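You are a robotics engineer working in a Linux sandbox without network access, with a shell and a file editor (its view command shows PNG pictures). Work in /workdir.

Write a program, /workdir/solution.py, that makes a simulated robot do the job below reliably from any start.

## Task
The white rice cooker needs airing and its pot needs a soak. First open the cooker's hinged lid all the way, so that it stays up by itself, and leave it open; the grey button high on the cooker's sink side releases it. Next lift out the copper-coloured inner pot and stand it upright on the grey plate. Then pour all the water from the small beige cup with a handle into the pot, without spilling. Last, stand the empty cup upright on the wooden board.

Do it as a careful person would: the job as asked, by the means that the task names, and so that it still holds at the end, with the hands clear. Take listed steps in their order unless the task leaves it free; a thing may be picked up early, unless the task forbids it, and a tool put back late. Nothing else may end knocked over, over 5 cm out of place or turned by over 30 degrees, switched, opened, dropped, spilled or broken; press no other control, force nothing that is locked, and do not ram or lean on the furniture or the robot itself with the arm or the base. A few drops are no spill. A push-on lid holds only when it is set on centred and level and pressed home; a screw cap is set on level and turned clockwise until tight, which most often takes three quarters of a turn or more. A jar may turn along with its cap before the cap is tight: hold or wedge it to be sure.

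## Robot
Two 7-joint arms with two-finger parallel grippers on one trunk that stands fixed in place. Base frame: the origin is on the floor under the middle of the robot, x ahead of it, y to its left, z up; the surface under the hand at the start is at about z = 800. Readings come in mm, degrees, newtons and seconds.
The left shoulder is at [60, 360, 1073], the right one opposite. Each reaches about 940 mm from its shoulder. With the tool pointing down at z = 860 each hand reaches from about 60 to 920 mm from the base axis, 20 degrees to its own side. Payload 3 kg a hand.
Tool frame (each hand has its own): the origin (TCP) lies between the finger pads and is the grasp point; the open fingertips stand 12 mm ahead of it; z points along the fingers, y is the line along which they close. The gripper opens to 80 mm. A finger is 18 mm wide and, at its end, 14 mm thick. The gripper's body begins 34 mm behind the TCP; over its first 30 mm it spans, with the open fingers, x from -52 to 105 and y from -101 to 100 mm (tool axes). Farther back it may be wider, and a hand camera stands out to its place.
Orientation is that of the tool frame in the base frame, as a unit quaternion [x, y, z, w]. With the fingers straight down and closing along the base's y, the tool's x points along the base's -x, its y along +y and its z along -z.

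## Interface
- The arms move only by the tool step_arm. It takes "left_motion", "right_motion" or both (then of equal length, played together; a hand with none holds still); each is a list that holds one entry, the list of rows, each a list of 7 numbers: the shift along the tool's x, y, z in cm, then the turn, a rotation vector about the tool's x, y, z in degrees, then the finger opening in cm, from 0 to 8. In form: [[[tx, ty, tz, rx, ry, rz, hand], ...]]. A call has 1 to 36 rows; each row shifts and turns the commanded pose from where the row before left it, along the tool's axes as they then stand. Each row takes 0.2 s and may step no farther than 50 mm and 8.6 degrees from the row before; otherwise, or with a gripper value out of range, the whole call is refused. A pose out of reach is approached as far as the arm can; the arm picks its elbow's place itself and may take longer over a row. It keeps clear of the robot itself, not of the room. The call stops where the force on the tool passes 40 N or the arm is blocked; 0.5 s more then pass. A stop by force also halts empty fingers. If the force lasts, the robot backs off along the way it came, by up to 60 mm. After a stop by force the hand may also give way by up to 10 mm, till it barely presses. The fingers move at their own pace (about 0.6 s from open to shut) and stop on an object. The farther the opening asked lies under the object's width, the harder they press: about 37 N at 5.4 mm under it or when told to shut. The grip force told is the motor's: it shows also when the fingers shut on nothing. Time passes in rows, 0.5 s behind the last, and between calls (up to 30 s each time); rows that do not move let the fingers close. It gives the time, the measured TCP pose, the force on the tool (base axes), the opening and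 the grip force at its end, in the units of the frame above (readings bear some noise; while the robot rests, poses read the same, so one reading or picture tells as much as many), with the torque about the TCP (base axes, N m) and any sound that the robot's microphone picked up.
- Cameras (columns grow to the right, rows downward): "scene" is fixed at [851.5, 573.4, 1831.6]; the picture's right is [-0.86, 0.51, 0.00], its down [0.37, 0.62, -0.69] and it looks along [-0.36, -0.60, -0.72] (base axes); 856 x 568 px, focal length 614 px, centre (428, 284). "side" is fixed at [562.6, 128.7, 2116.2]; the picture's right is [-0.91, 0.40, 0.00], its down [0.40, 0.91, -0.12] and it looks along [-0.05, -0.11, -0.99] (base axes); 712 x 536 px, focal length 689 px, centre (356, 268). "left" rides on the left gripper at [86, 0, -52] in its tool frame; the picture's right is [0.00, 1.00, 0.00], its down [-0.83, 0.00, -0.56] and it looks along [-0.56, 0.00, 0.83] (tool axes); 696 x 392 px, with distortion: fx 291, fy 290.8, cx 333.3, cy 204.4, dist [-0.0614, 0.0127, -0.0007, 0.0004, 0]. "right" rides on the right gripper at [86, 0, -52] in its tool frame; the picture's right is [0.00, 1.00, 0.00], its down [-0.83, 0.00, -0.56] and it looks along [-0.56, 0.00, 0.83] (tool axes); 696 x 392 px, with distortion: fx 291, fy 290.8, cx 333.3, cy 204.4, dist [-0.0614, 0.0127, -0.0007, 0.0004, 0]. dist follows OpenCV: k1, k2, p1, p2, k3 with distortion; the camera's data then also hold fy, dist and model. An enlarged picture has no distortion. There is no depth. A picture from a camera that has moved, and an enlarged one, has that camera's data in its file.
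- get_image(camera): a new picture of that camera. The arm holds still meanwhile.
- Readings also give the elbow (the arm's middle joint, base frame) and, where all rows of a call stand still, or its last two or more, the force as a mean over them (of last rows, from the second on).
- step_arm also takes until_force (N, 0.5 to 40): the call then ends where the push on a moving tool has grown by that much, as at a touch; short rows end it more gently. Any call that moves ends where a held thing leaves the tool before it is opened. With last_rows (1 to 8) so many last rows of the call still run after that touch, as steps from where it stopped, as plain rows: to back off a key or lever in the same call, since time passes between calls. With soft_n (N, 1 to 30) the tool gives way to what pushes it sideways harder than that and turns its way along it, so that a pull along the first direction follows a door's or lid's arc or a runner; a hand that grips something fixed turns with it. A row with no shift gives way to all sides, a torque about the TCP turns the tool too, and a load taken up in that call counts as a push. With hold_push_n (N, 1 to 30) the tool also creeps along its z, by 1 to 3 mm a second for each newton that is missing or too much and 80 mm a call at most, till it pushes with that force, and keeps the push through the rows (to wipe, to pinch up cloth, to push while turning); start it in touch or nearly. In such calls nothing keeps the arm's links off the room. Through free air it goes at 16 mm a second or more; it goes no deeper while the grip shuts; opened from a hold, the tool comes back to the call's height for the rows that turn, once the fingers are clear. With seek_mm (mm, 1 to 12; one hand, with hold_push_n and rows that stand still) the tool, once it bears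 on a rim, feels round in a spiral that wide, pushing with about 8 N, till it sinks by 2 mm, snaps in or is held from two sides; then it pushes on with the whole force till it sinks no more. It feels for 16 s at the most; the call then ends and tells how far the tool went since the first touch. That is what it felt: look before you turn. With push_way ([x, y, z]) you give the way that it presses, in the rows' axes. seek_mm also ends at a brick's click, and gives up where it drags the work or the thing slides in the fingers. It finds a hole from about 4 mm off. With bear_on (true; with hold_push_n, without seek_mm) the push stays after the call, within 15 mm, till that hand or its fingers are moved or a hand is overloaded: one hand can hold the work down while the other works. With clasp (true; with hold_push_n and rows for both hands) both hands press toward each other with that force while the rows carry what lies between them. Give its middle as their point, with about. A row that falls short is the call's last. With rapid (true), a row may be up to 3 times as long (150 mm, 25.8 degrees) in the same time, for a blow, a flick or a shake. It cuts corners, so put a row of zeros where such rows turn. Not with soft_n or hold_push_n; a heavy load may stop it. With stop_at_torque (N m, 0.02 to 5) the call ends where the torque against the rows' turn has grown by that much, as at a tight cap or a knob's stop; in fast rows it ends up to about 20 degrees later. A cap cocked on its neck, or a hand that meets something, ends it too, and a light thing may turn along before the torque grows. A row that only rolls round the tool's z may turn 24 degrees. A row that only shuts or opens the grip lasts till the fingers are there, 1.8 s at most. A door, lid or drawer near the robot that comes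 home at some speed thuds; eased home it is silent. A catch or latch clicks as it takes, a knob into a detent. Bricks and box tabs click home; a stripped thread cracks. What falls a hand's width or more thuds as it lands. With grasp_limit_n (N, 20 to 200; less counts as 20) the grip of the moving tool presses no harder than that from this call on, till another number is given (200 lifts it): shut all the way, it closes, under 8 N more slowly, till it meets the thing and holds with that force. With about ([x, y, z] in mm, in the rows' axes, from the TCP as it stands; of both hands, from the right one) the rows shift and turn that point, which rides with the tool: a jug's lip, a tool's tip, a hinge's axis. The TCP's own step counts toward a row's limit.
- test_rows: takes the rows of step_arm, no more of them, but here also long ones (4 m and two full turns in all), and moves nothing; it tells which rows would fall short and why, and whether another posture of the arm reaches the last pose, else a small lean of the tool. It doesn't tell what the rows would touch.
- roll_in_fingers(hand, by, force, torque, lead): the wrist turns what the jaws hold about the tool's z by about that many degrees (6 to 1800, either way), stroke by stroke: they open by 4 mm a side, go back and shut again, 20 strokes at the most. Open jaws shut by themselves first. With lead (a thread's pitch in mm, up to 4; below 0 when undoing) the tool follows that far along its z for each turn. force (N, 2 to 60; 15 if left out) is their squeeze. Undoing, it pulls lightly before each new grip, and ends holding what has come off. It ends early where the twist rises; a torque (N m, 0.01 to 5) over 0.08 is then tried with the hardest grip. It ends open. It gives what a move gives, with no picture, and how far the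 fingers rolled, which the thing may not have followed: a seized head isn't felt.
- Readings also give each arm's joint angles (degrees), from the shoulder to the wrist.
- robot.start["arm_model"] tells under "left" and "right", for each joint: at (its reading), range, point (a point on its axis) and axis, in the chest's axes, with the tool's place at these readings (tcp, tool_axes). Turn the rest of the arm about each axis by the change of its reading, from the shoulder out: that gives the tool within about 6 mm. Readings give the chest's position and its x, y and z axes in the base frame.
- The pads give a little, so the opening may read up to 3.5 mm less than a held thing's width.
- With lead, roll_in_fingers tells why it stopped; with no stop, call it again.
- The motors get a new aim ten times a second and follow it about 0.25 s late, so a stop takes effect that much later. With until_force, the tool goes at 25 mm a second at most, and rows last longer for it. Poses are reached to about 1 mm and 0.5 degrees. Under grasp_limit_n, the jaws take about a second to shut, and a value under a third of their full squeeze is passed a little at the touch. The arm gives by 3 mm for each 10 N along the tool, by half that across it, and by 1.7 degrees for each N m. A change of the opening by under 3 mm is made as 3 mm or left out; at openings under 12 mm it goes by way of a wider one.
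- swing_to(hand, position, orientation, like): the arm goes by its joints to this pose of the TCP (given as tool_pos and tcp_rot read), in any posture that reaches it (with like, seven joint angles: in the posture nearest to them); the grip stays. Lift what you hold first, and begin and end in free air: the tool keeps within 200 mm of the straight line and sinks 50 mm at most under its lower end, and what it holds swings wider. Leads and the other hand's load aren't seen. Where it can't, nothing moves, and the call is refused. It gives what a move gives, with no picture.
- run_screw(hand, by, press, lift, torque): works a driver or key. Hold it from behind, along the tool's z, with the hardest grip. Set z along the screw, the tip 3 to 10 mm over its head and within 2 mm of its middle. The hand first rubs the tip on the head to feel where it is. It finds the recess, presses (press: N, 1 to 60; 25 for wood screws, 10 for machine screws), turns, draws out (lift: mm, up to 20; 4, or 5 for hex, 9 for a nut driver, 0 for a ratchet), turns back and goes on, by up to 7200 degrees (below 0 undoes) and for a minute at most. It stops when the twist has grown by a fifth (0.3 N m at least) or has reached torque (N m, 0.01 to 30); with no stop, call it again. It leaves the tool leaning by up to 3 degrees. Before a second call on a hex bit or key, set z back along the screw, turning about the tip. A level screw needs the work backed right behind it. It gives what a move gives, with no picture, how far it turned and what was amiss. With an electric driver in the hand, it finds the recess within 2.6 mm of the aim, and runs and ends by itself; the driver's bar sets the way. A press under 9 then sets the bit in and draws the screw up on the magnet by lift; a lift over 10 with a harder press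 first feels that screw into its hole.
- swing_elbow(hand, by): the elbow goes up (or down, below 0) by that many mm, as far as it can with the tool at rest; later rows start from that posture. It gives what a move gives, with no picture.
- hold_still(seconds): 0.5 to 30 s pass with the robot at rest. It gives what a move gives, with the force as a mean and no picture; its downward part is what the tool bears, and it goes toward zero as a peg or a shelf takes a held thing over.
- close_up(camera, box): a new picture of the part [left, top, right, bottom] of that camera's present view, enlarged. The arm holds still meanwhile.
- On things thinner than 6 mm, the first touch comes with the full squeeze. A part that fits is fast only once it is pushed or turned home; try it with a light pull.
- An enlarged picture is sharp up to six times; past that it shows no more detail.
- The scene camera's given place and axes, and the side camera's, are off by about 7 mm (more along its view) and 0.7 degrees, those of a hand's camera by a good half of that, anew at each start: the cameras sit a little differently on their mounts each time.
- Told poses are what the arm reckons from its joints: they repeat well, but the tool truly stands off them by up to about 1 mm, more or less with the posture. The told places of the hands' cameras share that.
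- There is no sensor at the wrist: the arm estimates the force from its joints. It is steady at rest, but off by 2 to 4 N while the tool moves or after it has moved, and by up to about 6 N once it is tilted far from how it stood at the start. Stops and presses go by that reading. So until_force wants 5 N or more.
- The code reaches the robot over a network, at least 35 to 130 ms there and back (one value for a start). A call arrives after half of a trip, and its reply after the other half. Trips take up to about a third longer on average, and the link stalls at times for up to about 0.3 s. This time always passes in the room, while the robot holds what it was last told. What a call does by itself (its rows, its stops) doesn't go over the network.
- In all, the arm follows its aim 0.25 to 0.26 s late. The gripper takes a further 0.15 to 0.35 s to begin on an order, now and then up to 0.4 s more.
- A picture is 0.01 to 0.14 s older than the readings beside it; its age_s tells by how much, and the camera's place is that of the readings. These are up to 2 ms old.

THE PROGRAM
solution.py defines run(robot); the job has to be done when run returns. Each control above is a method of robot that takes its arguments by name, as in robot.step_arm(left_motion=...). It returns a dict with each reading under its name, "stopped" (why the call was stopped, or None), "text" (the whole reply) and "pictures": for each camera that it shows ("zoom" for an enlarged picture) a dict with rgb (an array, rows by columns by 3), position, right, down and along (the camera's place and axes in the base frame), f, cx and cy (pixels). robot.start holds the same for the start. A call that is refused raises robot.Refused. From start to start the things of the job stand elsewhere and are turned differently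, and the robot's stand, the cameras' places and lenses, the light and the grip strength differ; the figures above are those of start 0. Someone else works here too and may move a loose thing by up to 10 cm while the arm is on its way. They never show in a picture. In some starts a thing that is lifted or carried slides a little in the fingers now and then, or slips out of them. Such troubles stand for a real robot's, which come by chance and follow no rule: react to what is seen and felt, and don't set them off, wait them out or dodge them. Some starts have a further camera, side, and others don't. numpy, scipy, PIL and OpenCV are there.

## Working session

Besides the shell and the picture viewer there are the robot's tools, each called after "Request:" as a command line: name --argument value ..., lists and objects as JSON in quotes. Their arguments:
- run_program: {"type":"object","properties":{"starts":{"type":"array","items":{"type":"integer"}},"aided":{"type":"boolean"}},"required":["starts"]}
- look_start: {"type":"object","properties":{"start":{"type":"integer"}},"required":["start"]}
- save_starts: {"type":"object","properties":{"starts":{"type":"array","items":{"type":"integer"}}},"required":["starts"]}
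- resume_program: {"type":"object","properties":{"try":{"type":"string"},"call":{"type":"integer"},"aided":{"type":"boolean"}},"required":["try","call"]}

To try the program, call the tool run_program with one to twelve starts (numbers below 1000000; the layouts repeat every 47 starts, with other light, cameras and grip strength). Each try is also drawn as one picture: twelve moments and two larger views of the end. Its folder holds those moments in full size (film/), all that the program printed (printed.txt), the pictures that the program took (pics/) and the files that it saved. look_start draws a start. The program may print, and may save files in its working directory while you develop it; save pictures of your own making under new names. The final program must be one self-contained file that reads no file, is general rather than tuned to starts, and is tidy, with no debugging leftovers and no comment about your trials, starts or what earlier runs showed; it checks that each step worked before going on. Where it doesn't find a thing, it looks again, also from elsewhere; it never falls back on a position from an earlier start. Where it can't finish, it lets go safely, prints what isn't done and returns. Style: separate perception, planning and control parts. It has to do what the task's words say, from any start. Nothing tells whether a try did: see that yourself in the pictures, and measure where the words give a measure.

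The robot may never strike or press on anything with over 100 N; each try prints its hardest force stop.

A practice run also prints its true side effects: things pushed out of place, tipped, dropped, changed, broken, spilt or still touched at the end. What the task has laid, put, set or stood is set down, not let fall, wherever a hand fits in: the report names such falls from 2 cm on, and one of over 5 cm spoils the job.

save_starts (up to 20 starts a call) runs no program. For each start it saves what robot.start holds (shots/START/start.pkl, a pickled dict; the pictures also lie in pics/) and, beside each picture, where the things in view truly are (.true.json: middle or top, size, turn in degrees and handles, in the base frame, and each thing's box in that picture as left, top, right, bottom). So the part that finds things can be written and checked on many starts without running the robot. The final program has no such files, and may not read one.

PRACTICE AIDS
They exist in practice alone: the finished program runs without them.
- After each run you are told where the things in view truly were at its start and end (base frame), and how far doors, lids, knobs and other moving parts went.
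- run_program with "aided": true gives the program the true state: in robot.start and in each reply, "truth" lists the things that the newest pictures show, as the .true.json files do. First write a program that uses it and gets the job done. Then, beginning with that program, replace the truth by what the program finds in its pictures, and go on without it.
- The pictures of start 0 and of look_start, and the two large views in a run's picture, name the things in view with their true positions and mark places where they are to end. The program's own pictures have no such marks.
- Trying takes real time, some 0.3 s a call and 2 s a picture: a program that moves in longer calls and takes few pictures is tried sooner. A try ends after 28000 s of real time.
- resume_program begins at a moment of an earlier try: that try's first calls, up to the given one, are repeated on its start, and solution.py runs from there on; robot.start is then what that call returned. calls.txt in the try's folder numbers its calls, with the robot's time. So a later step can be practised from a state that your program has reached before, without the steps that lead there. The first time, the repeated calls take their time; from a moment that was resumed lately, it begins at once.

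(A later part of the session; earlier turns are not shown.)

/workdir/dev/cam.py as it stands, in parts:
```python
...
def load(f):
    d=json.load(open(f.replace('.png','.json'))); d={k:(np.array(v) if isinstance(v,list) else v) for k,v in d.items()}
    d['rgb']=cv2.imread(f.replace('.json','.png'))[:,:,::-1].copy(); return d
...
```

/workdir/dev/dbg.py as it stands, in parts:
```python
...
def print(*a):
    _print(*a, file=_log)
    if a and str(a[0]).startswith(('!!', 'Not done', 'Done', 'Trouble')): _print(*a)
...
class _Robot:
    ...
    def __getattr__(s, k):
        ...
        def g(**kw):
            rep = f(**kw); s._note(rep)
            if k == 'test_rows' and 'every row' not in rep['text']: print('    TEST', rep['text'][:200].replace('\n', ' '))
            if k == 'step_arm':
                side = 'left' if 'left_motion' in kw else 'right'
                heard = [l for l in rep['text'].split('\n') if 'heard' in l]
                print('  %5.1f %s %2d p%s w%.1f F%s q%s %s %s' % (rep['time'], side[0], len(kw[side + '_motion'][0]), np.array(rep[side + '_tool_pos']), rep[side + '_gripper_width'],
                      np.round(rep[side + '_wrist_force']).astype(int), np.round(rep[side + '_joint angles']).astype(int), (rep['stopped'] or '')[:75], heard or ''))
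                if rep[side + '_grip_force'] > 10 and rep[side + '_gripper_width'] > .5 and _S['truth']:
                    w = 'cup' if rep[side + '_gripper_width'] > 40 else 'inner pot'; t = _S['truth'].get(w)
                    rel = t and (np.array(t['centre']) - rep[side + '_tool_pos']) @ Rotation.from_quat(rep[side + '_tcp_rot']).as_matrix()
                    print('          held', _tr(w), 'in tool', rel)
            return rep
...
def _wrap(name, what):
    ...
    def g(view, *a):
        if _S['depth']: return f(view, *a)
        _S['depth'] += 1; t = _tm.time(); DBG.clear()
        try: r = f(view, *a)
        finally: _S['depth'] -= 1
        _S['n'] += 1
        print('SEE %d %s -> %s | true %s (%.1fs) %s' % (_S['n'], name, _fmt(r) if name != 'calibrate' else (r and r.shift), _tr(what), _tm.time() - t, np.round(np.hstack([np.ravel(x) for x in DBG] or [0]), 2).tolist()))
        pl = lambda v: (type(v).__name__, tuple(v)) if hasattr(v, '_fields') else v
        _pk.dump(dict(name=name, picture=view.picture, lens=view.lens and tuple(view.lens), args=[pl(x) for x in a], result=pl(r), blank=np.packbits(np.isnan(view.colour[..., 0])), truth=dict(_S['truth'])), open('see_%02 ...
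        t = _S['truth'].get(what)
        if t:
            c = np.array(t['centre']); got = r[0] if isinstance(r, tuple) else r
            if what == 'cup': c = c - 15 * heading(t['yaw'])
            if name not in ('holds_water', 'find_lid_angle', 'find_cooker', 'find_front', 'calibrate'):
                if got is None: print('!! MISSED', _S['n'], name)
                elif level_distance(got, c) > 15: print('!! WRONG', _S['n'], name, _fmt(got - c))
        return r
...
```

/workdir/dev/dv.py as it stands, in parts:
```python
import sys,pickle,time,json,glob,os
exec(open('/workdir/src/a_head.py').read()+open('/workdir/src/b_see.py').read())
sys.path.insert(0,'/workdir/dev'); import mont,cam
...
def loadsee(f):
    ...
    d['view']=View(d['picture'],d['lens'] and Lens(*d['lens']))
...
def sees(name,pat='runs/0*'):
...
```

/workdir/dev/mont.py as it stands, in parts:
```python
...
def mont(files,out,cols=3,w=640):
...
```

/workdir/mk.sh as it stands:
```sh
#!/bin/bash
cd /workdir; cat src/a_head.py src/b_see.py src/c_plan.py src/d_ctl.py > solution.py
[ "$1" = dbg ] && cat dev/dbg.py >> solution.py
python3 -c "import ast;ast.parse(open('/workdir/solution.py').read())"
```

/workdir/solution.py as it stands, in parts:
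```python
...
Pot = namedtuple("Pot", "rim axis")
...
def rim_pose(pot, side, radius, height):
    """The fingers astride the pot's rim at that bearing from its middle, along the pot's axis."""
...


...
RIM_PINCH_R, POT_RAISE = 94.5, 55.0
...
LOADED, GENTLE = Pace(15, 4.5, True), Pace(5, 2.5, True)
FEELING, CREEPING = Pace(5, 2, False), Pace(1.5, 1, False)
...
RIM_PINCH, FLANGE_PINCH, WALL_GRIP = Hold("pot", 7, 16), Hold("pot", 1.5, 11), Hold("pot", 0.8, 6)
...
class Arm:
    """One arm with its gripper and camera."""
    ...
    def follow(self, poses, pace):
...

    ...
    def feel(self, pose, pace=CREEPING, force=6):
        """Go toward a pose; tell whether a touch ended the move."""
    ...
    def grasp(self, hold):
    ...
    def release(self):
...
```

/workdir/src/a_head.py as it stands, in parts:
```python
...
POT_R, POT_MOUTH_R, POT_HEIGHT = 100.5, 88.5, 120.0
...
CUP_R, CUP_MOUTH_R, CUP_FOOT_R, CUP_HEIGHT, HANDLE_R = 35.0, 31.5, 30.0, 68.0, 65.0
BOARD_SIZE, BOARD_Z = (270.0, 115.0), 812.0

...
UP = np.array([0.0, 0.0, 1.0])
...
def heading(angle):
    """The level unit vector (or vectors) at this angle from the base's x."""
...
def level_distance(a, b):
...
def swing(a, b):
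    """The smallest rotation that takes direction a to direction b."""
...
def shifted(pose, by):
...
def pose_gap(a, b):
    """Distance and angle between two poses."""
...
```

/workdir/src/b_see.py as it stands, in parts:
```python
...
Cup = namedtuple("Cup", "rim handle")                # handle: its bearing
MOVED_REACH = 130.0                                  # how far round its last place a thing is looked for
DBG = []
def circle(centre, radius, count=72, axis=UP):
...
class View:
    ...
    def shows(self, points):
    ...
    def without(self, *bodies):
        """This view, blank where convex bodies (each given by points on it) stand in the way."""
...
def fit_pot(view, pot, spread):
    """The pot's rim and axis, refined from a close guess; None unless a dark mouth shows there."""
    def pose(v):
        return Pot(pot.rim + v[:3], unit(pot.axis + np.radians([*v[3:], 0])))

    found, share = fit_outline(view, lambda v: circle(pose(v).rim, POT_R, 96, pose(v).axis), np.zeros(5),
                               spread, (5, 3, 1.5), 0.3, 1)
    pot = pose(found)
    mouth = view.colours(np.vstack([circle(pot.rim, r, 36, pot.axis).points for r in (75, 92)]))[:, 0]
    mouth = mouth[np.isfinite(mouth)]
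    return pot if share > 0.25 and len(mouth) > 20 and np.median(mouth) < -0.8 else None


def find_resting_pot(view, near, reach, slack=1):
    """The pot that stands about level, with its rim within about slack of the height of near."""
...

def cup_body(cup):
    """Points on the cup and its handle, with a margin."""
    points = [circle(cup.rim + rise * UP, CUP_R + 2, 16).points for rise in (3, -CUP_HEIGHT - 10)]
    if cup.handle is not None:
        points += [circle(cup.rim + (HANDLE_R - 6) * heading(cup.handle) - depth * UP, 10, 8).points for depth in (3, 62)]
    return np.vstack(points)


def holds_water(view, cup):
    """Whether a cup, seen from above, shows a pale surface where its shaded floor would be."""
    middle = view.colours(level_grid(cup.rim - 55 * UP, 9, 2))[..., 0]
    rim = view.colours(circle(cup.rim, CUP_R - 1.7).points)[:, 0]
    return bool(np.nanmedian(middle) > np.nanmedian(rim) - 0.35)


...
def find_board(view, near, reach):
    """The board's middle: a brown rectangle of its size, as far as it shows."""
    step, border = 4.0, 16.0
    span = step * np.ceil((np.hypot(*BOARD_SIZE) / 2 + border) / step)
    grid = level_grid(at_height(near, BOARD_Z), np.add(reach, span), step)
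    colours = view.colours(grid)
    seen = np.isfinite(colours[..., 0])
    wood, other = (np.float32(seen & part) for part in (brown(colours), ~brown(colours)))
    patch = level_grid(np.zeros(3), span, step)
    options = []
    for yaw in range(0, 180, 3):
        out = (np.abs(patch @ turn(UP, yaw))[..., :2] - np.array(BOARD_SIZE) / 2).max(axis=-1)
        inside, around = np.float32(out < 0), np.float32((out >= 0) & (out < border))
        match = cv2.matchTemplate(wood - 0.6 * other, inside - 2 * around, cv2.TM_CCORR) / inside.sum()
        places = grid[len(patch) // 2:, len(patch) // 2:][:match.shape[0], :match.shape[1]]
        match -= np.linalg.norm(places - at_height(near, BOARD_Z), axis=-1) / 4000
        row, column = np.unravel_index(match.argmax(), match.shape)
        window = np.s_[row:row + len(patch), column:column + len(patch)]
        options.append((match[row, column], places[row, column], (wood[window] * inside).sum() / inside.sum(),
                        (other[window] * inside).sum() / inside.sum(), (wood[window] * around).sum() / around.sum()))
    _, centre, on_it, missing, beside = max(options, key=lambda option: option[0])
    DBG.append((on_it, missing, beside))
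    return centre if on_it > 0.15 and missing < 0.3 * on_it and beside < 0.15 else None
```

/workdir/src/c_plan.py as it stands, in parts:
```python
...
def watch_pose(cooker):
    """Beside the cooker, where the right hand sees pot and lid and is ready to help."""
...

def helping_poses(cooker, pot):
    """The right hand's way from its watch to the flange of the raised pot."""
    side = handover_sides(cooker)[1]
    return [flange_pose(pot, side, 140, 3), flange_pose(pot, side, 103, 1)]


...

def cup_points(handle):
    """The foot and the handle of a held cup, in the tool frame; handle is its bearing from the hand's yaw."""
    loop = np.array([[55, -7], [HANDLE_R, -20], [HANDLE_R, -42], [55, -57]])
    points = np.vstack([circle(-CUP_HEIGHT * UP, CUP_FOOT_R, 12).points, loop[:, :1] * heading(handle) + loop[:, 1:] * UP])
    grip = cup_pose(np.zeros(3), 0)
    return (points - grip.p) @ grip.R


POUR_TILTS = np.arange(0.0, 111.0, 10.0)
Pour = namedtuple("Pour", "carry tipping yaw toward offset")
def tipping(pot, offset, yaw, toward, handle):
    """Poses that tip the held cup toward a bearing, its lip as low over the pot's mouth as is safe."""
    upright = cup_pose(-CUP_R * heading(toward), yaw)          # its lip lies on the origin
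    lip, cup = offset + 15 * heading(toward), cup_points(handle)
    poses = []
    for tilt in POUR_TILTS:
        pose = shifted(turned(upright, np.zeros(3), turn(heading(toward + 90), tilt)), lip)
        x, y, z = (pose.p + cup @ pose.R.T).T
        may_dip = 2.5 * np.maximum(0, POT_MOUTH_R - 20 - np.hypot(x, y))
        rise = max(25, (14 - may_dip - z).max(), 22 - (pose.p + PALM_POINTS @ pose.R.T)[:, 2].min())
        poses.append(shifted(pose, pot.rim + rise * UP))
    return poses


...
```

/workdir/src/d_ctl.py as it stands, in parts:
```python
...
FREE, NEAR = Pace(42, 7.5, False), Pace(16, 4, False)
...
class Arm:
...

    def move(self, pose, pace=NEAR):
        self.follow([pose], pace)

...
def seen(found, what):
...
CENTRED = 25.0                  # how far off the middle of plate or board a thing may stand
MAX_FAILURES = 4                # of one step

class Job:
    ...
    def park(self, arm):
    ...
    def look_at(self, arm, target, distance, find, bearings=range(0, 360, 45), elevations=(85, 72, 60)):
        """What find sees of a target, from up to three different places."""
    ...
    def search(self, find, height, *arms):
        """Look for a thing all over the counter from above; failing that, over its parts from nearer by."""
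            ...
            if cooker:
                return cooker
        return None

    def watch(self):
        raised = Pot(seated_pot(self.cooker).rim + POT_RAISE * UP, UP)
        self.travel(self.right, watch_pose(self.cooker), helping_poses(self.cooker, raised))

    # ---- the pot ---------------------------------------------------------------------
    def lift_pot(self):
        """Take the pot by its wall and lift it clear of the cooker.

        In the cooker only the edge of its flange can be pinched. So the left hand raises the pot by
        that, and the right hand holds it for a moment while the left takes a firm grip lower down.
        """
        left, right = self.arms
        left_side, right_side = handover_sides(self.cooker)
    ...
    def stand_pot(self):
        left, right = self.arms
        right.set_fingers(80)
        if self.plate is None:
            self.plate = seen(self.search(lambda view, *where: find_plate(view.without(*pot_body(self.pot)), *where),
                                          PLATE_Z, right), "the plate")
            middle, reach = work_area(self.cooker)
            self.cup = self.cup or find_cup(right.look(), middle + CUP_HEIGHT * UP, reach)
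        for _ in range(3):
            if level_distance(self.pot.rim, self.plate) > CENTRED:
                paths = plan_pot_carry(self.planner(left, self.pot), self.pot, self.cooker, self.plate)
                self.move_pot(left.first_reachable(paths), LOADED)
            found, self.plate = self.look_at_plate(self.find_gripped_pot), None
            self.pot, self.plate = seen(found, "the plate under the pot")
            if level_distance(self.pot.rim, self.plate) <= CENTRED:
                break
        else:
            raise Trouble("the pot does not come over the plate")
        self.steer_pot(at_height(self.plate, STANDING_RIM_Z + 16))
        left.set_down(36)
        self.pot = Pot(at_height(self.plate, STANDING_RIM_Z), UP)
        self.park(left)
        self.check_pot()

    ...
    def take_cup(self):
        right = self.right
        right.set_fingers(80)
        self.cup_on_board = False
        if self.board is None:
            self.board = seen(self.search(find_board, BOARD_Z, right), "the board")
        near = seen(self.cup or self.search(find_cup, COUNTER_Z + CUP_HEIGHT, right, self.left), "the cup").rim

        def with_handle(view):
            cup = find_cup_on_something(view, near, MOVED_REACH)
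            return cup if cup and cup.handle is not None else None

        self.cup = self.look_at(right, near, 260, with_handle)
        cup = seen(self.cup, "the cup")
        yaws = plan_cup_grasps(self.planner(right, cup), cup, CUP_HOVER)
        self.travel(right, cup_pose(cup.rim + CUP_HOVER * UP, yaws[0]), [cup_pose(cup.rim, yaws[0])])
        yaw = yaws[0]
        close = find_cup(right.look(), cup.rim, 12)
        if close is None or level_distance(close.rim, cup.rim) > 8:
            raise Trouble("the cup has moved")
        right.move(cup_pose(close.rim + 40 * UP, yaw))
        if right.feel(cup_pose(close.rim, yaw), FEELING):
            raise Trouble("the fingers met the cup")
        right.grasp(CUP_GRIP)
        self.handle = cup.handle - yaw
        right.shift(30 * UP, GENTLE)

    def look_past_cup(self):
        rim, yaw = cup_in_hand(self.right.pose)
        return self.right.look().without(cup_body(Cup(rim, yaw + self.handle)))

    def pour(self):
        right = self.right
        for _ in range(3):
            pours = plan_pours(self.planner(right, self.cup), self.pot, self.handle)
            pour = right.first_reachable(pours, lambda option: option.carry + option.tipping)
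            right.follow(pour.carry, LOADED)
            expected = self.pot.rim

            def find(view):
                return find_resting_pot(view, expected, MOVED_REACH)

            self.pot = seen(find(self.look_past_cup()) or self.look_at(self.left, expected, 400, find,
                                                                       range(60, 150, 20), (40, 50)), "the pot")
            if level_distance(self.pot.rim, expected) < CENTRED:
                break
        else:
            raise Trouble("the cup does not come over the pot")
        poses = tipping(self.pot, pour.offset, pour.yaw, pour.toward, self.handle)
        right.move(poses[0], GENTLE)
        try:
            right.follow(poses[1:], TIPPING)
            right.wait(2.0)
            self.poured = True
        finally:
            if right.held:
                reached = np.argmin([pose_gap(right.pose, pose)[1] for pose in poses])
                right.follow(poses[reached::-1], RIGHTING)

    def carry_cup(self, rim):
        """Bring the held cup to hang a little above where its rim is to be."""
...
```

```bash
cd /workdir && python3 - <<'E'
p='src/a_head.py'; s=open(p).read()
s=s.replace("BOARD_SIZE,","HANDLE_LOOP = np.array([[35, -3], [55, -6], [HANDLE_R, -20], [HANDLE_R, -42], [55, -58], [31, -62]])   # out, up\nBOARD_SIZE,")
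open(p,'w').write(s)
p='src/b_see.py'; s=open(p).read()
a=s.index('def cup_body'); b=s.index('def holds_water')
s=s[:a]+'''def cup_body(cup):
    """Points on the cup's wall and, if it is known where that points, on its handle."""
    parts = [np.vstack([circle(cup.rim, CUP_R + 1, 16).points,
                        circle(cup.rim - (CUP_HEIGHT + 2) * UP, CUP_FOOT_R + 1, 16).points])]
    if cup.handle is not None:
        loop = cup.rim + HANDLE_LOOP @ [heading(cup.handle), UP]
        parts.append(np.vstack([loop + 8 * heading(cup.handle + side) for side in (90, -90)]))
    return parts


'''+s[b:]
s=s.replace("on_it > 0.15 and","on_it > 0.12 and")
s=s.replace('''    return pot if share > 0.25 and len(mouth) > 20 and np.median(mouth) < -0.8 else None''','''    in_sight = view.shows(circle(pot.rim, POT_R, 96, pot.axis).points).mean()
    DBG.append((share, in_sight))
    return pot if share > max(0.1, 0.25 * in_sight) and len(mouth) > 12 and np.median(mouth) < -0.8 else None''')
open(p,'w').write(s)
p='src/c_plan.py'; s=open(p).read()
a=s.index('def cup_points'); b=s.index('POUR_TILTS =')
s=s[:a]+s[b:]
s=s.replace("    lip, cup = offset + 15 * heading(toward), cup_points(handle)\n","""    lip = offset + 15 * heading(toward)
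    cup = (np.vstack(cup_body(Cup(-CUP_R * heading(toward), yaw + handle))) - upright.p) @ upright.R
""")
s=s.replace('''def helping_poses(''','''# The right arm reaches level under the flange only with its wrist turned over. It takes up that
# posture in free air, this far from its watch.
HELPING_POSTURE, HELPING_START = [0, 10, 35, 130, -135, 20, -145], np.array([-130.0, -120.0, 130.0])


def helping_poses(''')
open(p,'w').write(s)
p='src/d_ctl.py'; s=open(p).read()
s=s.replace('''    def move(self, pose, pace=NEAR):''','''    def swing(self, pose, posture):
        self.readings.update(self.robot.swing_to(hand=self.side, position=pose.p.tolist(), like=posture,
                                                 orientation=Rotation.from_matrix(pose.R).as_quat().tolist()))

    def move(self, pose, pace=NEAR):''')
a=s.index('    def watch(self):'); b=s.index('    # ---- the pot')
s=s[:a]+'''    def watch(self):
        right, goal = self.right, watch_pose(self.cooker)
        if pose_gap(right.pose, goal)[1] > 25:
            self.park(right)
            right.swing(shifted(goal, HELPING_START), HELPING_POSTURE)
        right.move(goal, FREE)

'''+s[b:]
s=s.replace("without(cup_body(","without(*cup_body(")
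s=s.replace('''            expected = self.pot.rim

            def find(view):
                return find_resting_pot(view, expected, MOVED_REACH)

            self.pot = seen(find(self.look_past_cup()) or self.look_at(self.left, expected, 400, find,
                                                                       range(60, 150, 20), (40, 50)), "the pot")
''','''            expected = self.pot.rim
            self.pot = seen(self.find_pot_under_cup(), "the pot")
''')
s=s.replace('''    def pour(self):''','''    def find_pot_under_cup(self):
        def find(view):
            return find_resting_pot(view, self.pot.rim, MOVED_REACH)

        pot = find(self.look_past_cup()) or self.look_at(self.left, self.pot.rim, 400, find, range(60, 150, 20), (40, 50))
        self.park(self.left)
        return pot

    def pour(self):''')
s=s.replace('''        if self.board is None:
            self.board = seen(self.search(find_board, BOARD_Z, self.left), "the board")
        for _ in range(3):
            expected = self.board
            self.carry_cup(expected + CUP_HEIGHT * UP)
            self.board = find_board(self.look_past_cup(), expected, MOVED_REACH)
            if level_distance(seen(self.board, "the board under the cup"), expected) < CENTRED:
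                break
''','''        for _ in range(3):
            expected = self.board
            self.carry_cup(expected + CUP_HEIGHT * UP)
            board = find_board(self.look_past_cup(), expected, MOVED_REACH)
            self.board = seen(self.search(find_board, BOARD_Z, self.left) if board is None else board, "the board")
            if level_distance(self.board, expected) < CENTRED:
                break
''')
s=s.replace("MAX_FAILURES = 4 ","MAX_FAILURES = 5 ")
open(p,'w').write(s)
p='dev/dbg.py'; s=open(p).read()
s=s.replace("if k == 'step_arm':\n                side = 'left' if 'left_motion' in kw else 'right'","if k in ('step_arm', 'swing_to'):\n                side = 'left' if 'left_motion' in kw else 'right'")
s=s.replace("len(kw[side + '_motion'][0])","len(kw.get(side + '_motion', [[]])[0])")
s=s.replace("np.hstack([np.ravel(x) for x in DBG] or [0]), 2)","np.hstack([np.ravel(x) for x in DBG] or [0]).astype(float), 2)")
open(p,'w').write(s)
E
./mk.sh dbg; cat > /tmp/a.py <<'E'
exec(open('/workdir/dev/dv.py').read())
for d in sees('find_resting_pot','runs/024*'):
    DBG.clear(); r=find_resting_pot(d['view'],*d['args']); print(d['f'],r and (r.rim-d['truth']['inner pot']['centre']).round(),np.round(DBG,2))
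E
python3 /tmp/a.py
```

```text
024_s14_14_find_resting_pot [-2.  1. 59.] [[0.7 1. ]]
024_s14_19_find_resting_pot [-0.  0. 59.] [[0.44 0.45]]
024_s14_24_find_resting_pot [ 1. -3. 57.] [[0.72 1.  ]]
024_s17_18_find_resting_pot [ 2.  3. 60.] [[0.51 1.  ]]
024_s17_23_find_resting_pot [ 1. -2. 60.] [[0.31 0.31]]
024_s17_28_find_resting_pot [-1.  0. 59.] [[0.7 1. ]]
024_s7_14_find_resting_pot [ 1.  3. 58.] [[0.49 1.  ]]
024_s7_19_find_resting_pot [ 1.  1. 58.] [[0.41 0.61]]
024_s7_24_find_resting_pot [ 1. -1. 56.] [[0.98 1.  ]]
024_s8_14_find_resting_pot [-3.  3. 59.] [[0.5 1. ]]
024_s8_19_find_resting_pot [ 2. -1. 59.] [[0.25 0.4 ]]
024_s8_20_find_resting_pot [-4. -4. 57.] [[0.8 1. ]]
```

Request:
run_program --starts '[47,48,49,50,51,52,55,64]' --aided true

```text
start 47: the program ran to its end; ended at 213 s after 100 calls; force stops 0; side effects: none; picture: runs/025_start47/film.png
truly, at the start (base frame, mm): rice cooker lid middle [817.0, 60.0, 1016.0], turned to 1.5 degrees (shut 0.0, open 86.0); side plate middle [388.0, 228.0, 810.0], turned -68.0 degrees; cup middle [355.0, 8.0, 834.0], turned 60.0 degrees; wooden board middle [557.0, -347.0, 806.0], turned 113.0 degrees
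truly, at the end (base frame, mm): rice cooker lid middle [839.0, -79.0, 1121.0], turned to 86.0 degrees (shut 0.0, open 86.0); inner pot middle [388.0, 227.0, 870.0], turned 116.0 degrees; side plate middle [389.0, 227.0, 810.0], turned -69.0 degrees; cup middle [572.0, -348.0, 846.0], turned -7.0 degrees; wooden board middle [557.0, -347.0, 806.0], turned 113.0 degrees
truly, parts that move: rice cooker lid turns from 0 (shut) to 86 (open) degrees: 1.5 at the start, 1.5 to 86 on the way, 86 at the end; lid release button slides from 0 (shut) to 5 (open) mm: -0 at the start, -0 to 3.6 on the way, -0 at the end; cook lever slides from 0 (shut) to 14 (open) mm: -0 at the start, -0 to -0 on the way, -0 at the end; tap knob turns from 0 (shut) to 180 (open) degrees: 0 at the start, 0 to 0 on the way, 0 at the end; soap pump slides from 0 (shut) to 16 (open) mm: -0 at the start, -0 to -0 on the way, -0 at the end; right soap box clip turns from 0 (shut) to 90 (open) degrees: 60 at the start, 60 to 60 on the way, 60 at the end; stove knob turns from 0 (shut) to 160 (open) degrees: 0 at the start, 0 to 0 on the way, 0 at the end
Trouble: the pot slipped out of the left hand.
Done.

start 48: the program ran to its end; ended at 192 s after 89 calls; force stops 0; side effects: none; picture: runs/025_start48/film.png
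truly, at the start (base frame, mm): rice cooker lid middle [767.0, 110.0, 1016.0], turned to 1.5 degrees (shut 0.0, open 86.0); side plate middle [337.0, 160.0, 810.0], turned 5.0 degrees; cup middle [362.0, -34.0, 834.0], turned -7.0 degrees; wooden board middle [485.0, -324.0, 806.0], turned -12.0 degrees
truly, at the end (base frame, mm): rice cooker lid middle [789.0, -29.0, 1121.0], turned to 86.0 degrees (shut 0.0, open 86.0); inner pot middle [336.0, 159.0, 870.0], turned 117.0 degrees; side plate middle [337.0, 160.0, 810.0], turned 5.0 degrees; cup middle [492.0, -319.0, 846.0], turned 25.0 degrees; wooden board middle [485.0, -324.0, 806.0], turned -12.0 degrees
truly, parts that move: rice cooker lid turns from 0 (shut) to 86 (open) degrees: 1.5 at the start, 1.5 to 86 on the way, 86 at the end; lid release button slides from 0 (shut) to 5 (open) mm: -0 at the start, -0 to 2.6 on the way, -0 at the end; cook lever slides from 0 (shut) to 14 (open) mm: -0 at the start, -0 to -0 on the way, -0 at the end; tap knob turns from 0 (shut) to 180 (open) degrees: 0 at the start, 0 to 0 on the way, 0 at the end; soap pump slides from 0 (shut) to 16 (open) mm: -0 at the start, -0 to -0 on the way, -0 at the end; right soap box clip turns from 0 (shut) to 90 (open) degrees: 60 at the start, 60 to 60 on the way, 60 at the end; stove knob turns from 0 (shut) to 160 (open) degrees: 0 at the start, 0 to 0 on the way, 0 at the end
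Done.

start 49: the program ran to its end; ended at 193 s after 90 calls; force stops 0; side effects: none; picture: runs/025_start49/film.png
truly, at the start (base frame, mm): rice cooker lid middle [767.0, 110.0, 1016.0], turned to 1.5 degrees (shut 0.0, open 86.0); side plate middle [321.0, 306.0, 810.0], turned 148.0 degrees; cup middle [293.0, -165.0, 834.0], turned 128.0 degrees; wooden board middle [581.0, -299.0, 806.0], turned 112.0 degrees
truly, at the end (base frame, mm): rice cooker lid middle [789.0, -29.0, 1121.0], turned to 86.0 degrees (shut 0.0, open 86.0); inner pot middle [319.0, 303.0, 870.0], turned 131.0 degrees; side plate middle [321.0, 306.0, 810.0], turned 148.0 degrees; cup middle [594.0, -293.0, 846.0], turned 19.0 degrees; wooden board middle [581.0, -299.0, 806.0], turned 112.0 degrees
truly, parts that move: rice cooker lid turns from 0 (shut) to 86 (open) degrees: 1.5 at the start, 1.5 to 86 on the way, 86 at the end; lid release button slides from 0 (shut) to 5 (open) mm: -0 at the start, -0 to 3.6 on the way, -0 at the end; cook lever slides from 0 (shut) to 14 (open) mm: -0 at the start, -0 to -0 on the way, -0 at the end; tap knob turns from 0 (shut) to 180 (open) degrees: 0 at the start, 0 to 0 on the way, 0 at the end; soap pump slides from 0 (shut) to 16 (open) mm: -0 at the start, -0 to -0 on the way, -0 at the end; right soap box clip turns from 0 (shut) to 90 (open) degrees: 60 at the start, 60 to 60 on the way, 60 at the end; stove knob turns from 0 (shut) to 160 (open) degrees: 0 at the start, 0 to 0 on the way, 0 at the end
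Done.

start 50: the program ran to its end; ended at 189 s after 90 calls; force stops 0; side effects: none; picture: runs/025_start50/film.png
truly, at the start (base frame, mm): rice cooker lid middle [717.0, 110.0, 1016.0], turned to 1.5 degrees (shut 0.0, open 86.0); side plate middle [296.0, 279.0, 810.0], turned -102.0 degrees; cup middle [341.0, 87.0, 834.0], turned 157.0 degrees; wooden board middle [447.0, -287.0, 806.0], turned -83.0 degrees
truly, at the end (base frame, mm): rice cooker lid middle [739.0, -29.0, 1121.0], turned to 86.0 degrees (shut 0.0, open 86.0); inner pot middle [295.0, 277.0, 870.0], turned 117.0 degrees; side plate middle [297.0, 279.0, 810.0], turned -104.0 degrees; cup middle [441.0, -298.0, 846.0], turned -120.0 degrees; wooden board middle [447.0, -287.0, 806.0], turned -83.0 degrees; rice paddle middle [776.0, -232.0, 1054.0], turned 90.0 degrees; lid release button middle [695.0, 250.0, 963.0], slid to -0.0 (shut 0.0, open 5.0)
truly, parts that move: rice cooker lid turns from 0 (shut) to 86 (open) degrees: 1.5 at the start, 1.5 to 86 on the way, 86 at the end; lid release button slides from 0 (shut) to 5 (open) mm: -0 at the start, -0 to 2.4 on the way, -0 at the end; cook lever slides from 0 (shut) to 14 (open) mm: -0 at the start, -0 to -0 on the way, -0 at the end; tap knob turns from 0 (shut) to 180 (open) degrees: 0 at the start, 0 to 0 on the way, 0 at the end; soap pump slides from 0 (shut) to 16 (open) mm: -0 at the start, -0 to -0 on the way, -0 at the end; right soap box clip turns from 0 (shut) to 90 (open) degrees: 60 at the start, 60 to 60 on the way, 60 at the end; stove knob turns from 0 (shut) to 160 (open) degrees: 0 at the start, 0 to 0 on the way, 0 at the end
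Done.

start 51: the program ran to its end; ended at 184 s after 90 calls; force stops 0; side effects: none; picture: runs/025_start51/film.png
truly, at the start (base frame, mm): rice cooker lid middle [767.0, 110.0, 1016.0], turned to 1.5 degrees (shut 0.0, open 86.0); side plate middle [333.0, 154.0, 810.0], turned -170.0 degrees; cup middle [332.0, -285.0, 834.0], turned 124.0 degrees; wooden board middle [548.0, -234.0, 806.0], turned 10.0 degrees
truly, at the end (base frame, mm): rice cooker lid middle [789.0, -29.0, 1121.0], turned to 86.0 degrees (shut 0.0, open 86.0); inner pot middle [329.0, 153.0, 871.0], turned 102.0 degrees; side plate middle [334.0, 153.0, 810.0], turned -171.0 degrees; cup middle [556.0, -221.0, 846.0], turned 59.0 degrees; wooden board middle [548.0, -234.0, 806.0], turned 10.0 degrees
truly, parts that move: rice cooker lid turns from 0 (shut) to 86 (open) degrees: 1.5 at the start, 1.5 to 86 on the way, 86 at the end; lid release button slides from 0 (shut) to 5 (open) mm: -0 at the start, -0 to 2.3 on the way, -0 at the end; cook lever slides from 0 (shut) to 14 (open) mm: -0 at the start, -0 to -0 on the way, -0 at the end; tap knob turns from 0 (shut) to 180 (open) degrees: 0 at the start, 0 to 0 on the way, 0 at the end; soap pump slides from 0 (shut) to 16 (open) mm: -0 at the start, -0 to -0 on the way, -0 at the end; right soap box clip turns from 0 (shut) to 90 (open) degrees: 60 at the start, 60 to 60 on the way, 60 at the end; stove knob turns from 0 (shut) to 160 (open) degrees: 0 at the start, 0 to 0 on the way, 0 at the end
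Done.

start 52: the program ran to its end; ended at 188 s after 89 calls; force stops 0; side effects: none; picture: runs/025_start52/film.png
truly, at the start (base frame, mm): rice cooker lid middle [767.0, 110.0, 1016.0], turned to 1.5 degrees (shut 0.0, open 86.0); side plate middle [327.0, 201.0, 810.0], turned 58.0 degrees; cup middle [269.0, -155.0, 834.0], turned -27.0 degrees; wooden board middle [519.0, -241.0, 806.0], turned 7.0 degrees
truly, at the end (base frame, mm): rice cooker lid middle [789.0, -29.0, 1121.0], turned to 86.0 degrees (shut 0.0, open 86.0); inner pot middle [323.0, 202.0, 870.0], turned 116.0 degrees; side plate middle [327.0, 200.0, 810.0], turned 57.0 degrees; cup middle [507.0, -261.0, 846.0], turned -90.0 degrees; wooden board middle [519.0, -241.0, 806.0], turned 7.0 degrees
truly, parts that move: rice cooker lid turns from 0 (shut) to 86 (open) degrees: 1.5 at the start, 1.5 to 86 on the way, 86 at the end; lid release button slides from 0 (shut) to 5 (open) mm: -0 at the start, -0 to 3.8 on the way, -0 at the end; cook lever slides from 0 (shut) to 14 (open) mm: -0 at the start, -0 to -0 on the way, -0 at the end; tap knob turns from 0 (shut) to 180 (open) degrees: 0 at the start, 0 to 0 on the way, 0 at the end; soap pump slides from 0 (shut) to 16 (open) mm: -0 at the start, -0 to -0 on the way, -0 at the end; right soap box clip turns from 0 (shut) to 90 (open) degrees: 60 at the start, 60 to 60 on the way, 60 at the end; stove knob turns from 0 (shut) to 160 (open) degrees: 0 at the start, 0 to 0 on the way, 0 at the end
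!! WRONG 19 find_resting_pot [-16.1, 3.5, 59.7]
Done.

start 55: the program ran to its end; ended at 220 s after 134 calls; force stops 0; side effects: none; picture: runs/025_start55/film.png
truly, at the start (base frame, mm): rice cooker lid middle [767.0, 60.0, 1016.0], turned to 1.5 degrees (shut 0.0, open 86.0); side plate middle [308.0, 109.0, 810.0], turned -7.0 degrees; cup middle [271.0, -107.0, 834.0], turned 24.0 degrees; wooden board middle [560.0, -392.0, 806.0], turned -142.0 degrees
truly, at the end (base frame, mm): rice cooker lid middle [789.0, -79.0, 1121.0], turned to 86.0 degrees (shut 0.0, open 86.0); inner pot middle [309.0, 106.0, 871.0], turned -18.0 degrees; side plate middle [307.0, 108.0, 810.0], turned -6.0 degrees; cup middle [269.0, -110.0, 834.0], turned 15.0 degrees; wooden board middle [560.0, -392.0, 806.0], turned -142.0 degrees
truly, parts that move: rice cooker lid turns from 0 (shut) to 86 (open) degrees: 1.5 at the start, 1.5 to 86 on the way, 86 at the end; lid release button slides from 0 (shut) to 5 (open) mm: -0 at the start, -0 to 2.3 on the way, -0 at the end; cook lever slides from 0 (shut) to 14 (open) mm: -0 at the start, -0 to -0 on the way, -0 at the end; tap knob turns from 0 (shut) to 180 (open) degrees: 0 at the start, 0 to 0 on the way, 0 at the end; soap pump slides from 0 (shut) to 16 (open) mm: -0 at the start, -0 to -0 on the way, -0 at the end; right soap box clip turns from 0 (shut) to 90 (open) degrees: 60 at the start, 60 to 60 on the way, 60 at the end; stove knob turns from 0 (shut) to 160 (open) degrees: 0 at the start, 0 to 0 on the way, 0 at the end; pot sensor slides from 0 (shut) to 5 (open) mm: -0 at the start, -0 to -0 on the way, -0 at the end
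!! WRONG 20 find_board [44.0, 6.0, 6.0]
!! WRONG 21 find_board [58.0, 44.0, 6.0]
!! MISSED 22 find_board
Trouble: the cup does not come over the board.
!! WRONG 24 find_board [60.0, 18.0, 6.0]
!! WRONG 26 find_board [56.0, 10.0, 6.0]
Trouble: the cup does not come over the board.
!! WRONG 28 find_board [44.0, 6.0, 6.0]
!! WRONG 29 find_board [58.0, 44.0, 6.0]
Trouble: the cup does not come over the board.
!! MISSED 30 find_board
!! WRONG 32 find_board [56.0, 18.0, 6.0]
Trouble: the cup does not come over the board.
!! WRONG 34 find_board [52.0, 10.0, 6.0]
!! WRONG 36 find_board [48.0, 6.0, 6.0]
Trouble: the cup does not come over the board.
Not done: standing the cup on the board.

start 64: the program ran to its end; ended at 190 s after 90 calls; force stops 0; side effects: none; picture: runs/025_start64/film.png
truly, at the start (base frame, mm): rice cooker lid middle [767.0, 60.0, 1016.0], turned to 1.5 degrees (shut 0.0, open 86.0); side plate middle [325.0, 154.0, 810.0], turned 24.0 degrees; cup middle [322.0, -369.0, 834.0], turned 71.0 degrees; wooden board middle [551.0, -299.0, 806.0], turned 164.0 degrees
truly, at the end (base frame, mm): rice cooker lid middle [789.0, -79.0, 1121.0], turned to 86.0 degrees (shut 0.0, open 86.0); inner pot middle [320.0, 156.0, 871.0], turned 103.0 degrees; side plate middle [324.0, 153.0, 810.0], turned 24.0 degrees; cup middle [566.0, -311.0, 846.0], turned -28.0 degrees; wooden board middle [551.0, -299.0, 806.0], turned 164.0 degrees
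truly, parts that move: rice cooker lid turns from 0 (shut) to 86 (open) degrees: 1.5 at the start, 1.5 to 86 on the way, 86 at the end; lid release button slides from 0 (shut) to 5 (open) mm: -0 at the start, -0 to 4.1 on the way, -0 at the end; cook lever slides from 0 (shut) to 14 (open) mm: -0 at the start, -0 to -0 on the way, -0 at the end; tap knob turns from 0 (shut) to 180 (open) degrees: 0 at the start, 0 to 0 on the way, 0 at the end; soap pump slides from 0 (shut) to 16 (open) mm: -0 at the start, -0 to -0 on the way, -0 at the end; right soap box clip turns from 0 (shut) to 90 (open) degrees: 60 at the start, 60 to 60 on the way, 60 at the end; stove knob turns from 0 (shut) to 160 (open) degrees: 0 at the start, 0 to 0 on the way, 0 at the end
Done.
```

```bash
cd /workdir && grep -h "find_board\|find_resting_pot" runs/025*/log.txt | grep SEE | cut -c1-170 | grep -v "^SEE 2[2-9]\|SEE 3" | awk '{print}' | sed 's/yaw.*now None//' | head -60; grep -B8 -A3 "slipped" runs/025_start47/log.txt | cut -c1-170; python3 - <<'E'
exec(open('/workdir/dev/dv.py').read())
ims=[]
for f in ['runs/025_start55/see_20*','runs/025_start55/see_21*','runs/025_start55/see_22*','runs/025_start52/see_19*','runs/025_start52/see_20*','runs/025_start64/see_20*']:
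    g=sorted(glob.glob(f)); d=loadsee(g[0]); im=d['picture']['rgb'][:,:,::-1].copy(); m=np.isnan(d['view'].colour[...,0]); im[m]=im[m]//2+np.uint8([60,0,60]); ims.append(im)
mont.mont(ims,'out/m.png',3,560)
E
```

```text
SEE 15 find_resting_pot -> ([390.0, 228.6, 929.1] [0.0, 0.0, 1.0]) | true [388.0, 227.0, 870.0]  (0.1s) [0.56, 1.0]
SEE 17 find_board -> [554.0, -352.0, 812.0] | true [557.0, -347.0, 806.0]  (0.3s) [0.94, 0.06, 0.0]
SEE 20 find_resting_pot -> ([389.4, 225.4, 929.5] [0.0, 0.0, 1.0]) | true [388.0, 227.0, 870.0]  (0.1s) [0.44, 0.48]
SEE 21 find_board -> [556.0, -346.0, 812.0] | true [557.0, -347.0, 806.0]  (0.1s) [0.4, 0.04, 0.0]
SEE 14 find_resting_pot -> ([334.4, 164.2, 929.6] [0.0, 0.0, 1.0]) | true [336.0, 159.0, 870.0]  (0.1s) [0.55, 1.0]
SEE 16 find_board -> [482.0, -324.0, 812.0] | true [485.0, -324.0, 806.0]  (0.3s) [0.94, 0.06, 0.0]
SEE 19 find_resting_pot -> ([335.8, 158.5, 929.7] [0.0, 0.0, 1.0]) | true [336.0, 159.0, 870.0]  (0.1s) [0.4, 0.45]
SEE 20 find_board -> [480.0, -326.0, 812.0] | true [485.0, -324.0, 806.0]  (0.1s) [0.25, 0.03, 0.0]
SEE 14 find_resting_pot -> ([321.1, 308.4, 930.2] [0.0, 0.0, 1.0]) | true [319.0, 303.0, 870.0]  (0.2s) [0.49, 1.0]
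SEE 16 find_board -> [578.0, -300.0, 812.0] | true [581.0, -299.0, 806.0]  (0.3s) [0.94, 0.06, 0.0]
SEE 19 find_resting_pot -> ([310.9, 308.6, 929.9] [0.0, 0.0, 1.0]) | true [319.0, 303.0, 870.0]  (0.3s) [0.16, 0.51]
SEE 20 find_board -> [580.0, -298.0, 812.0] | true [581.0, -299.0, 806.0]  (0.1s) [0.63, 0.05, 0.0]
SEE 14 find_resting_pot -> ([294.7, 281.8, 929.9] [0.0, 0.0, 1.0]) | true [295.0, 277.0, 870.0]  (0.1s) [0.47, 1.0]
SEE 16 find_board -> [446.0, -284.0, 812.0] | true [447.0, -287.0, 806.0]  (0.3s) [0.93, 0.07, 0.0]
SEE 19 find_resting_pot -> ([289.5, 286.3, 930.0] [0.0, 0.0, 1.0]) | true [295.0, 277.0, 870.0]  (0.3s) [0.15, 0.5]
SEE 20 find_board -> [448.0, -286.0, 812.0] | true [447.0, -287.0, 806.0]  (0.1s) [0.7, 0.05, 0.0]
SEE 14 find_resting_pot -> ([331.1, 154.1, 930.1] [0.0, 0.0, 1.0]) | true [329.0, 153.0, 871.0]  (0.1s) [0.42, 1.0]
SEE 16 find_board -> [546.0, -236.0, 812.0] | true [548.0, -234.0, 806.0]  (0.3s) [0.94, 0.06, 0.0]
SEE 19 find_resting_pot -> ([327.7, 153.2, 930.0] [0.0, 0.0, 1.0]) | true [329.0, 153.0, 871.0]  (0.2s) [0.32, 0.52]
SEE 20 find_board -> [548.0, -234.0, 812.0] | true [548.0, -234.0, 806.0]  (0.1s) [0.76, 0.04, 0.0]
SEE 14 find_resting_pot -> ([321.3, 200.1, 929.8] [0.0, 0.0, 1.0]) | true [323.0, 202.0, 870.0]  (0.2s) [0.44, 1.0]
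SEE 16 find_board -> [510.0, -244.0, 812.0] | true [519.0, -241.0, 806.0]  (0.2s) [0.92, 0.08, 0.0]
SEE 19 find_resting_pot -> ([306.9, 205.5, 929.7] [0.0, 0.0, 1.0]) | true [323.0, 202.0, 870.0]  (0.1s) [0.15, 0.38]
SEE 20 find_board -> [508.0, -246.0, 812.0] | true [519.0, -241.0, 806.0]  (0.1s) [0.41, 0.05, 0.0]
SEE 14 find_resting_pot -> ([305.1, 109.5, 930.0] [0.0, 0.0, 1.0]) | true [309.0, 106.0, 871.0]  (0.2s) [0.5, 1.0]
SEE 16 find_board -> [554.0, -396.0, 812.0] | true [560.0, -392.0, 806.0]  (0.4s) [0.95, 0.05, 0.0]
SEE 19 find_resting_pot -> ([308.4, 106.6, 929.6] [0.0, 0.0, 1.0]) | true [309.0, 106.0, 871.0]  (0.1s) [0.25, 0.43]
SEE 20 find_board -> [604.0, -386.0, 812.0] | true [560.0, -392.0, 806.0]  (0.1s) [0.24, 0.06, 0.01]
SEE 21 find_board -> [618.0, -348.0, 812.0] | true [560.0, -392.0, 806.0]  (0.1s) [0.33, 0.04, 0.0]
SEE 14 find_resting_pot -> ([320.9, 156.5, 929.5] [0.0, 0.0, 1.0]) | true [320.0, 156.0, 871.0]  (0.1s) [0.54, 1.0]
SEE 16 find_board -> [546.0, -300.0, 812.0] | true [551.0, -299.0, 806.0]  (0.2s) [0.93, 0.07, 0.0]
SEE 19 find_resting_pot -> ([308.2, 161.6, 929.1] [0.0, 0.0, 1.0]) | true [320.0, 156.0, 871.0]  (0.2s) [0.13, 0.44]
SEE 20 find_board -> [552.0, -302.0, 812.0] | true [551.0, -299.0, 806.0]  (0.1s) [0.67, 0.02, 0.0]
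   38.8 l 33 p[ 747.5  126.9 1106.6] w30.0 F[ 0 -2 -1] q[  21   34   -3   64    2   82 -115]  
SEE 7 find_seated_pot -> ([816.2, 61.3, 986.0] [0.0, 0.0, 1.0]) | true [817.0, 61.0, 926.0] yaw -91.0 tilt 0 now None (0.3s) [0.85, 0.89, 0.04]
   41.0 l  7 p[ 747.5  125.6 1005. ] w30.0 F[ 1 -1  0] q[  22   36   -5   76    3   68 -116]  
   44.2 l 13 p[747.7 125.8 993.9] w30.0 F[ 0 -2  0] q[  22   36   -4   77    3   67 -116] stopped in row 13 (left hand): the force on the tool changed by as much as  
   45.6 l  2 p[748.1 126.  994. ] w11.4 F[ 0 -1  0] q[  22   36   -4   77    3   66 -116]  
          held [814.0, 60.0, 926.0] yaw -93.0 tilt 0 now None in tool [-2.9 93.1 68.2]
   47.9 l 11 p[ 747.3  125.8 1044.4] w0.0 F[ 0 -1 -2] q[  22   34   -4   73    2   73 -116] stopped in row 9 (left hand): the held thing left the tool; the commanded p 
   49.3 l  2 p[ 747.3  125.8 1044.2] w30.0 F[ 0 -1 -2] q[  22   34   -4   73    2   73 -116]  
Trouble: the pot slipped out of the left hand.
== withdraw
   52.3 l 12 p[ 747.1  126.  1103.8] w30.0 F[-1 -3 -2] q[  21   34   -4   65    2   81 -116]  
== withdraw
```

View /workdir/out/m.png

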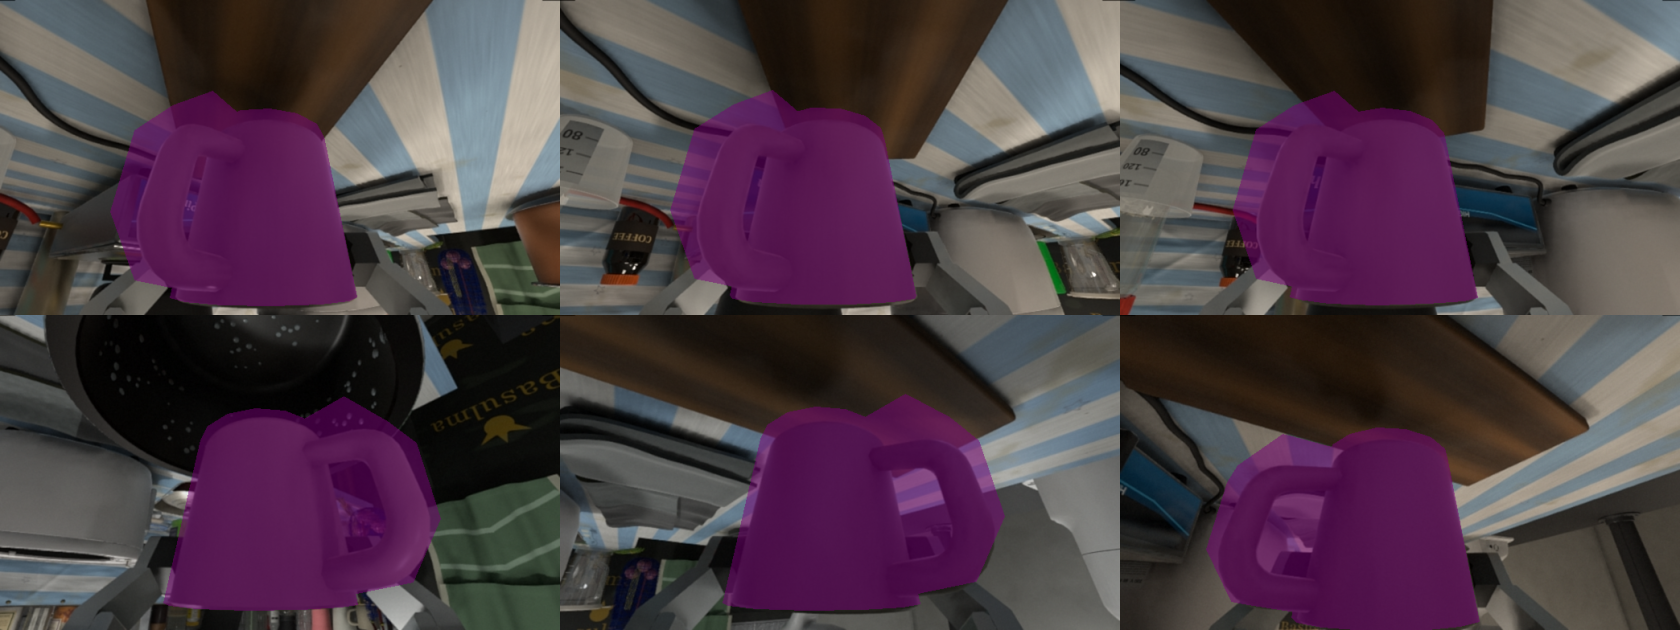

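```bash
cd /workdir && sed -n '20,32p' runs/025_start47/calls.txt | cut -c1-150; ./mk.sh; cat >> solution.py <<'E'

def run(robot):
    np.set_printoptions(precision=1, suppress=True, linewidth=200)
    import pickle
    robot.start.setdefault('arm_model', pickle.load(open('/workdir/shots/0/start.pkl','rb'))['arm_model'])
    rd = dict(robot.start); left = Arm(robot, 'left', rd); left.opening = 30
    def pot():
        t = [t for t in rd['truth'] if t['name'] == 'inner pot']
        return (np.array(t[0]['centre']), t[0]['tilt']) if t else (None, None)
    for trial, (out, fine) in enumerate([(0, 1), (0, 0), (0, 0), (3, 0), (3, 0), (-3, 0), (-3, 0), (0, 0), (0, 0), (-3, 1)]):
        p = Pot(np.array([817., 60.5, 986]), UP)
        left.follow([rim_pose(p, 137, RIM_PINCH_R, 20)], NEAR)
        left.feel(rim_pose(p, 137, RIM_PINCH_R + out, 1))
        try:
            left.grasp(RIM_PINCH); a = left.pose
            print('trial', trial, out, left.pose.p, left.width, pot())
            for h in (range(10, 71, 10) if fine else [55]):
                left.move(shifted(a, h * UP), GENTLE)
                print('   ', h, left.pose.p, left.width, np.array(rd['left_wrist_force']), np.array(rd['left_moment']) * 10, pot())
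            left.feel(shifted(a, -5 * UP), FEELING); left.release()
        except Trouble as e: print('   ', e, left.pose.p)
E
```

```text
20 38.9 s get_image
21 41.0 s step_arm
22 44.2 s step_arm
23 45.6 s step_arm
24 47.9 s step_arm
25 49.3 s step_arm
26 52.3 s step_arm
27 53.2 s step_arm
28 53.3 s get_image
29 55.4 s step_arm
30 58.4 s step_arm
31 59.8 s step_arm
32 62.6 s step_arm
```

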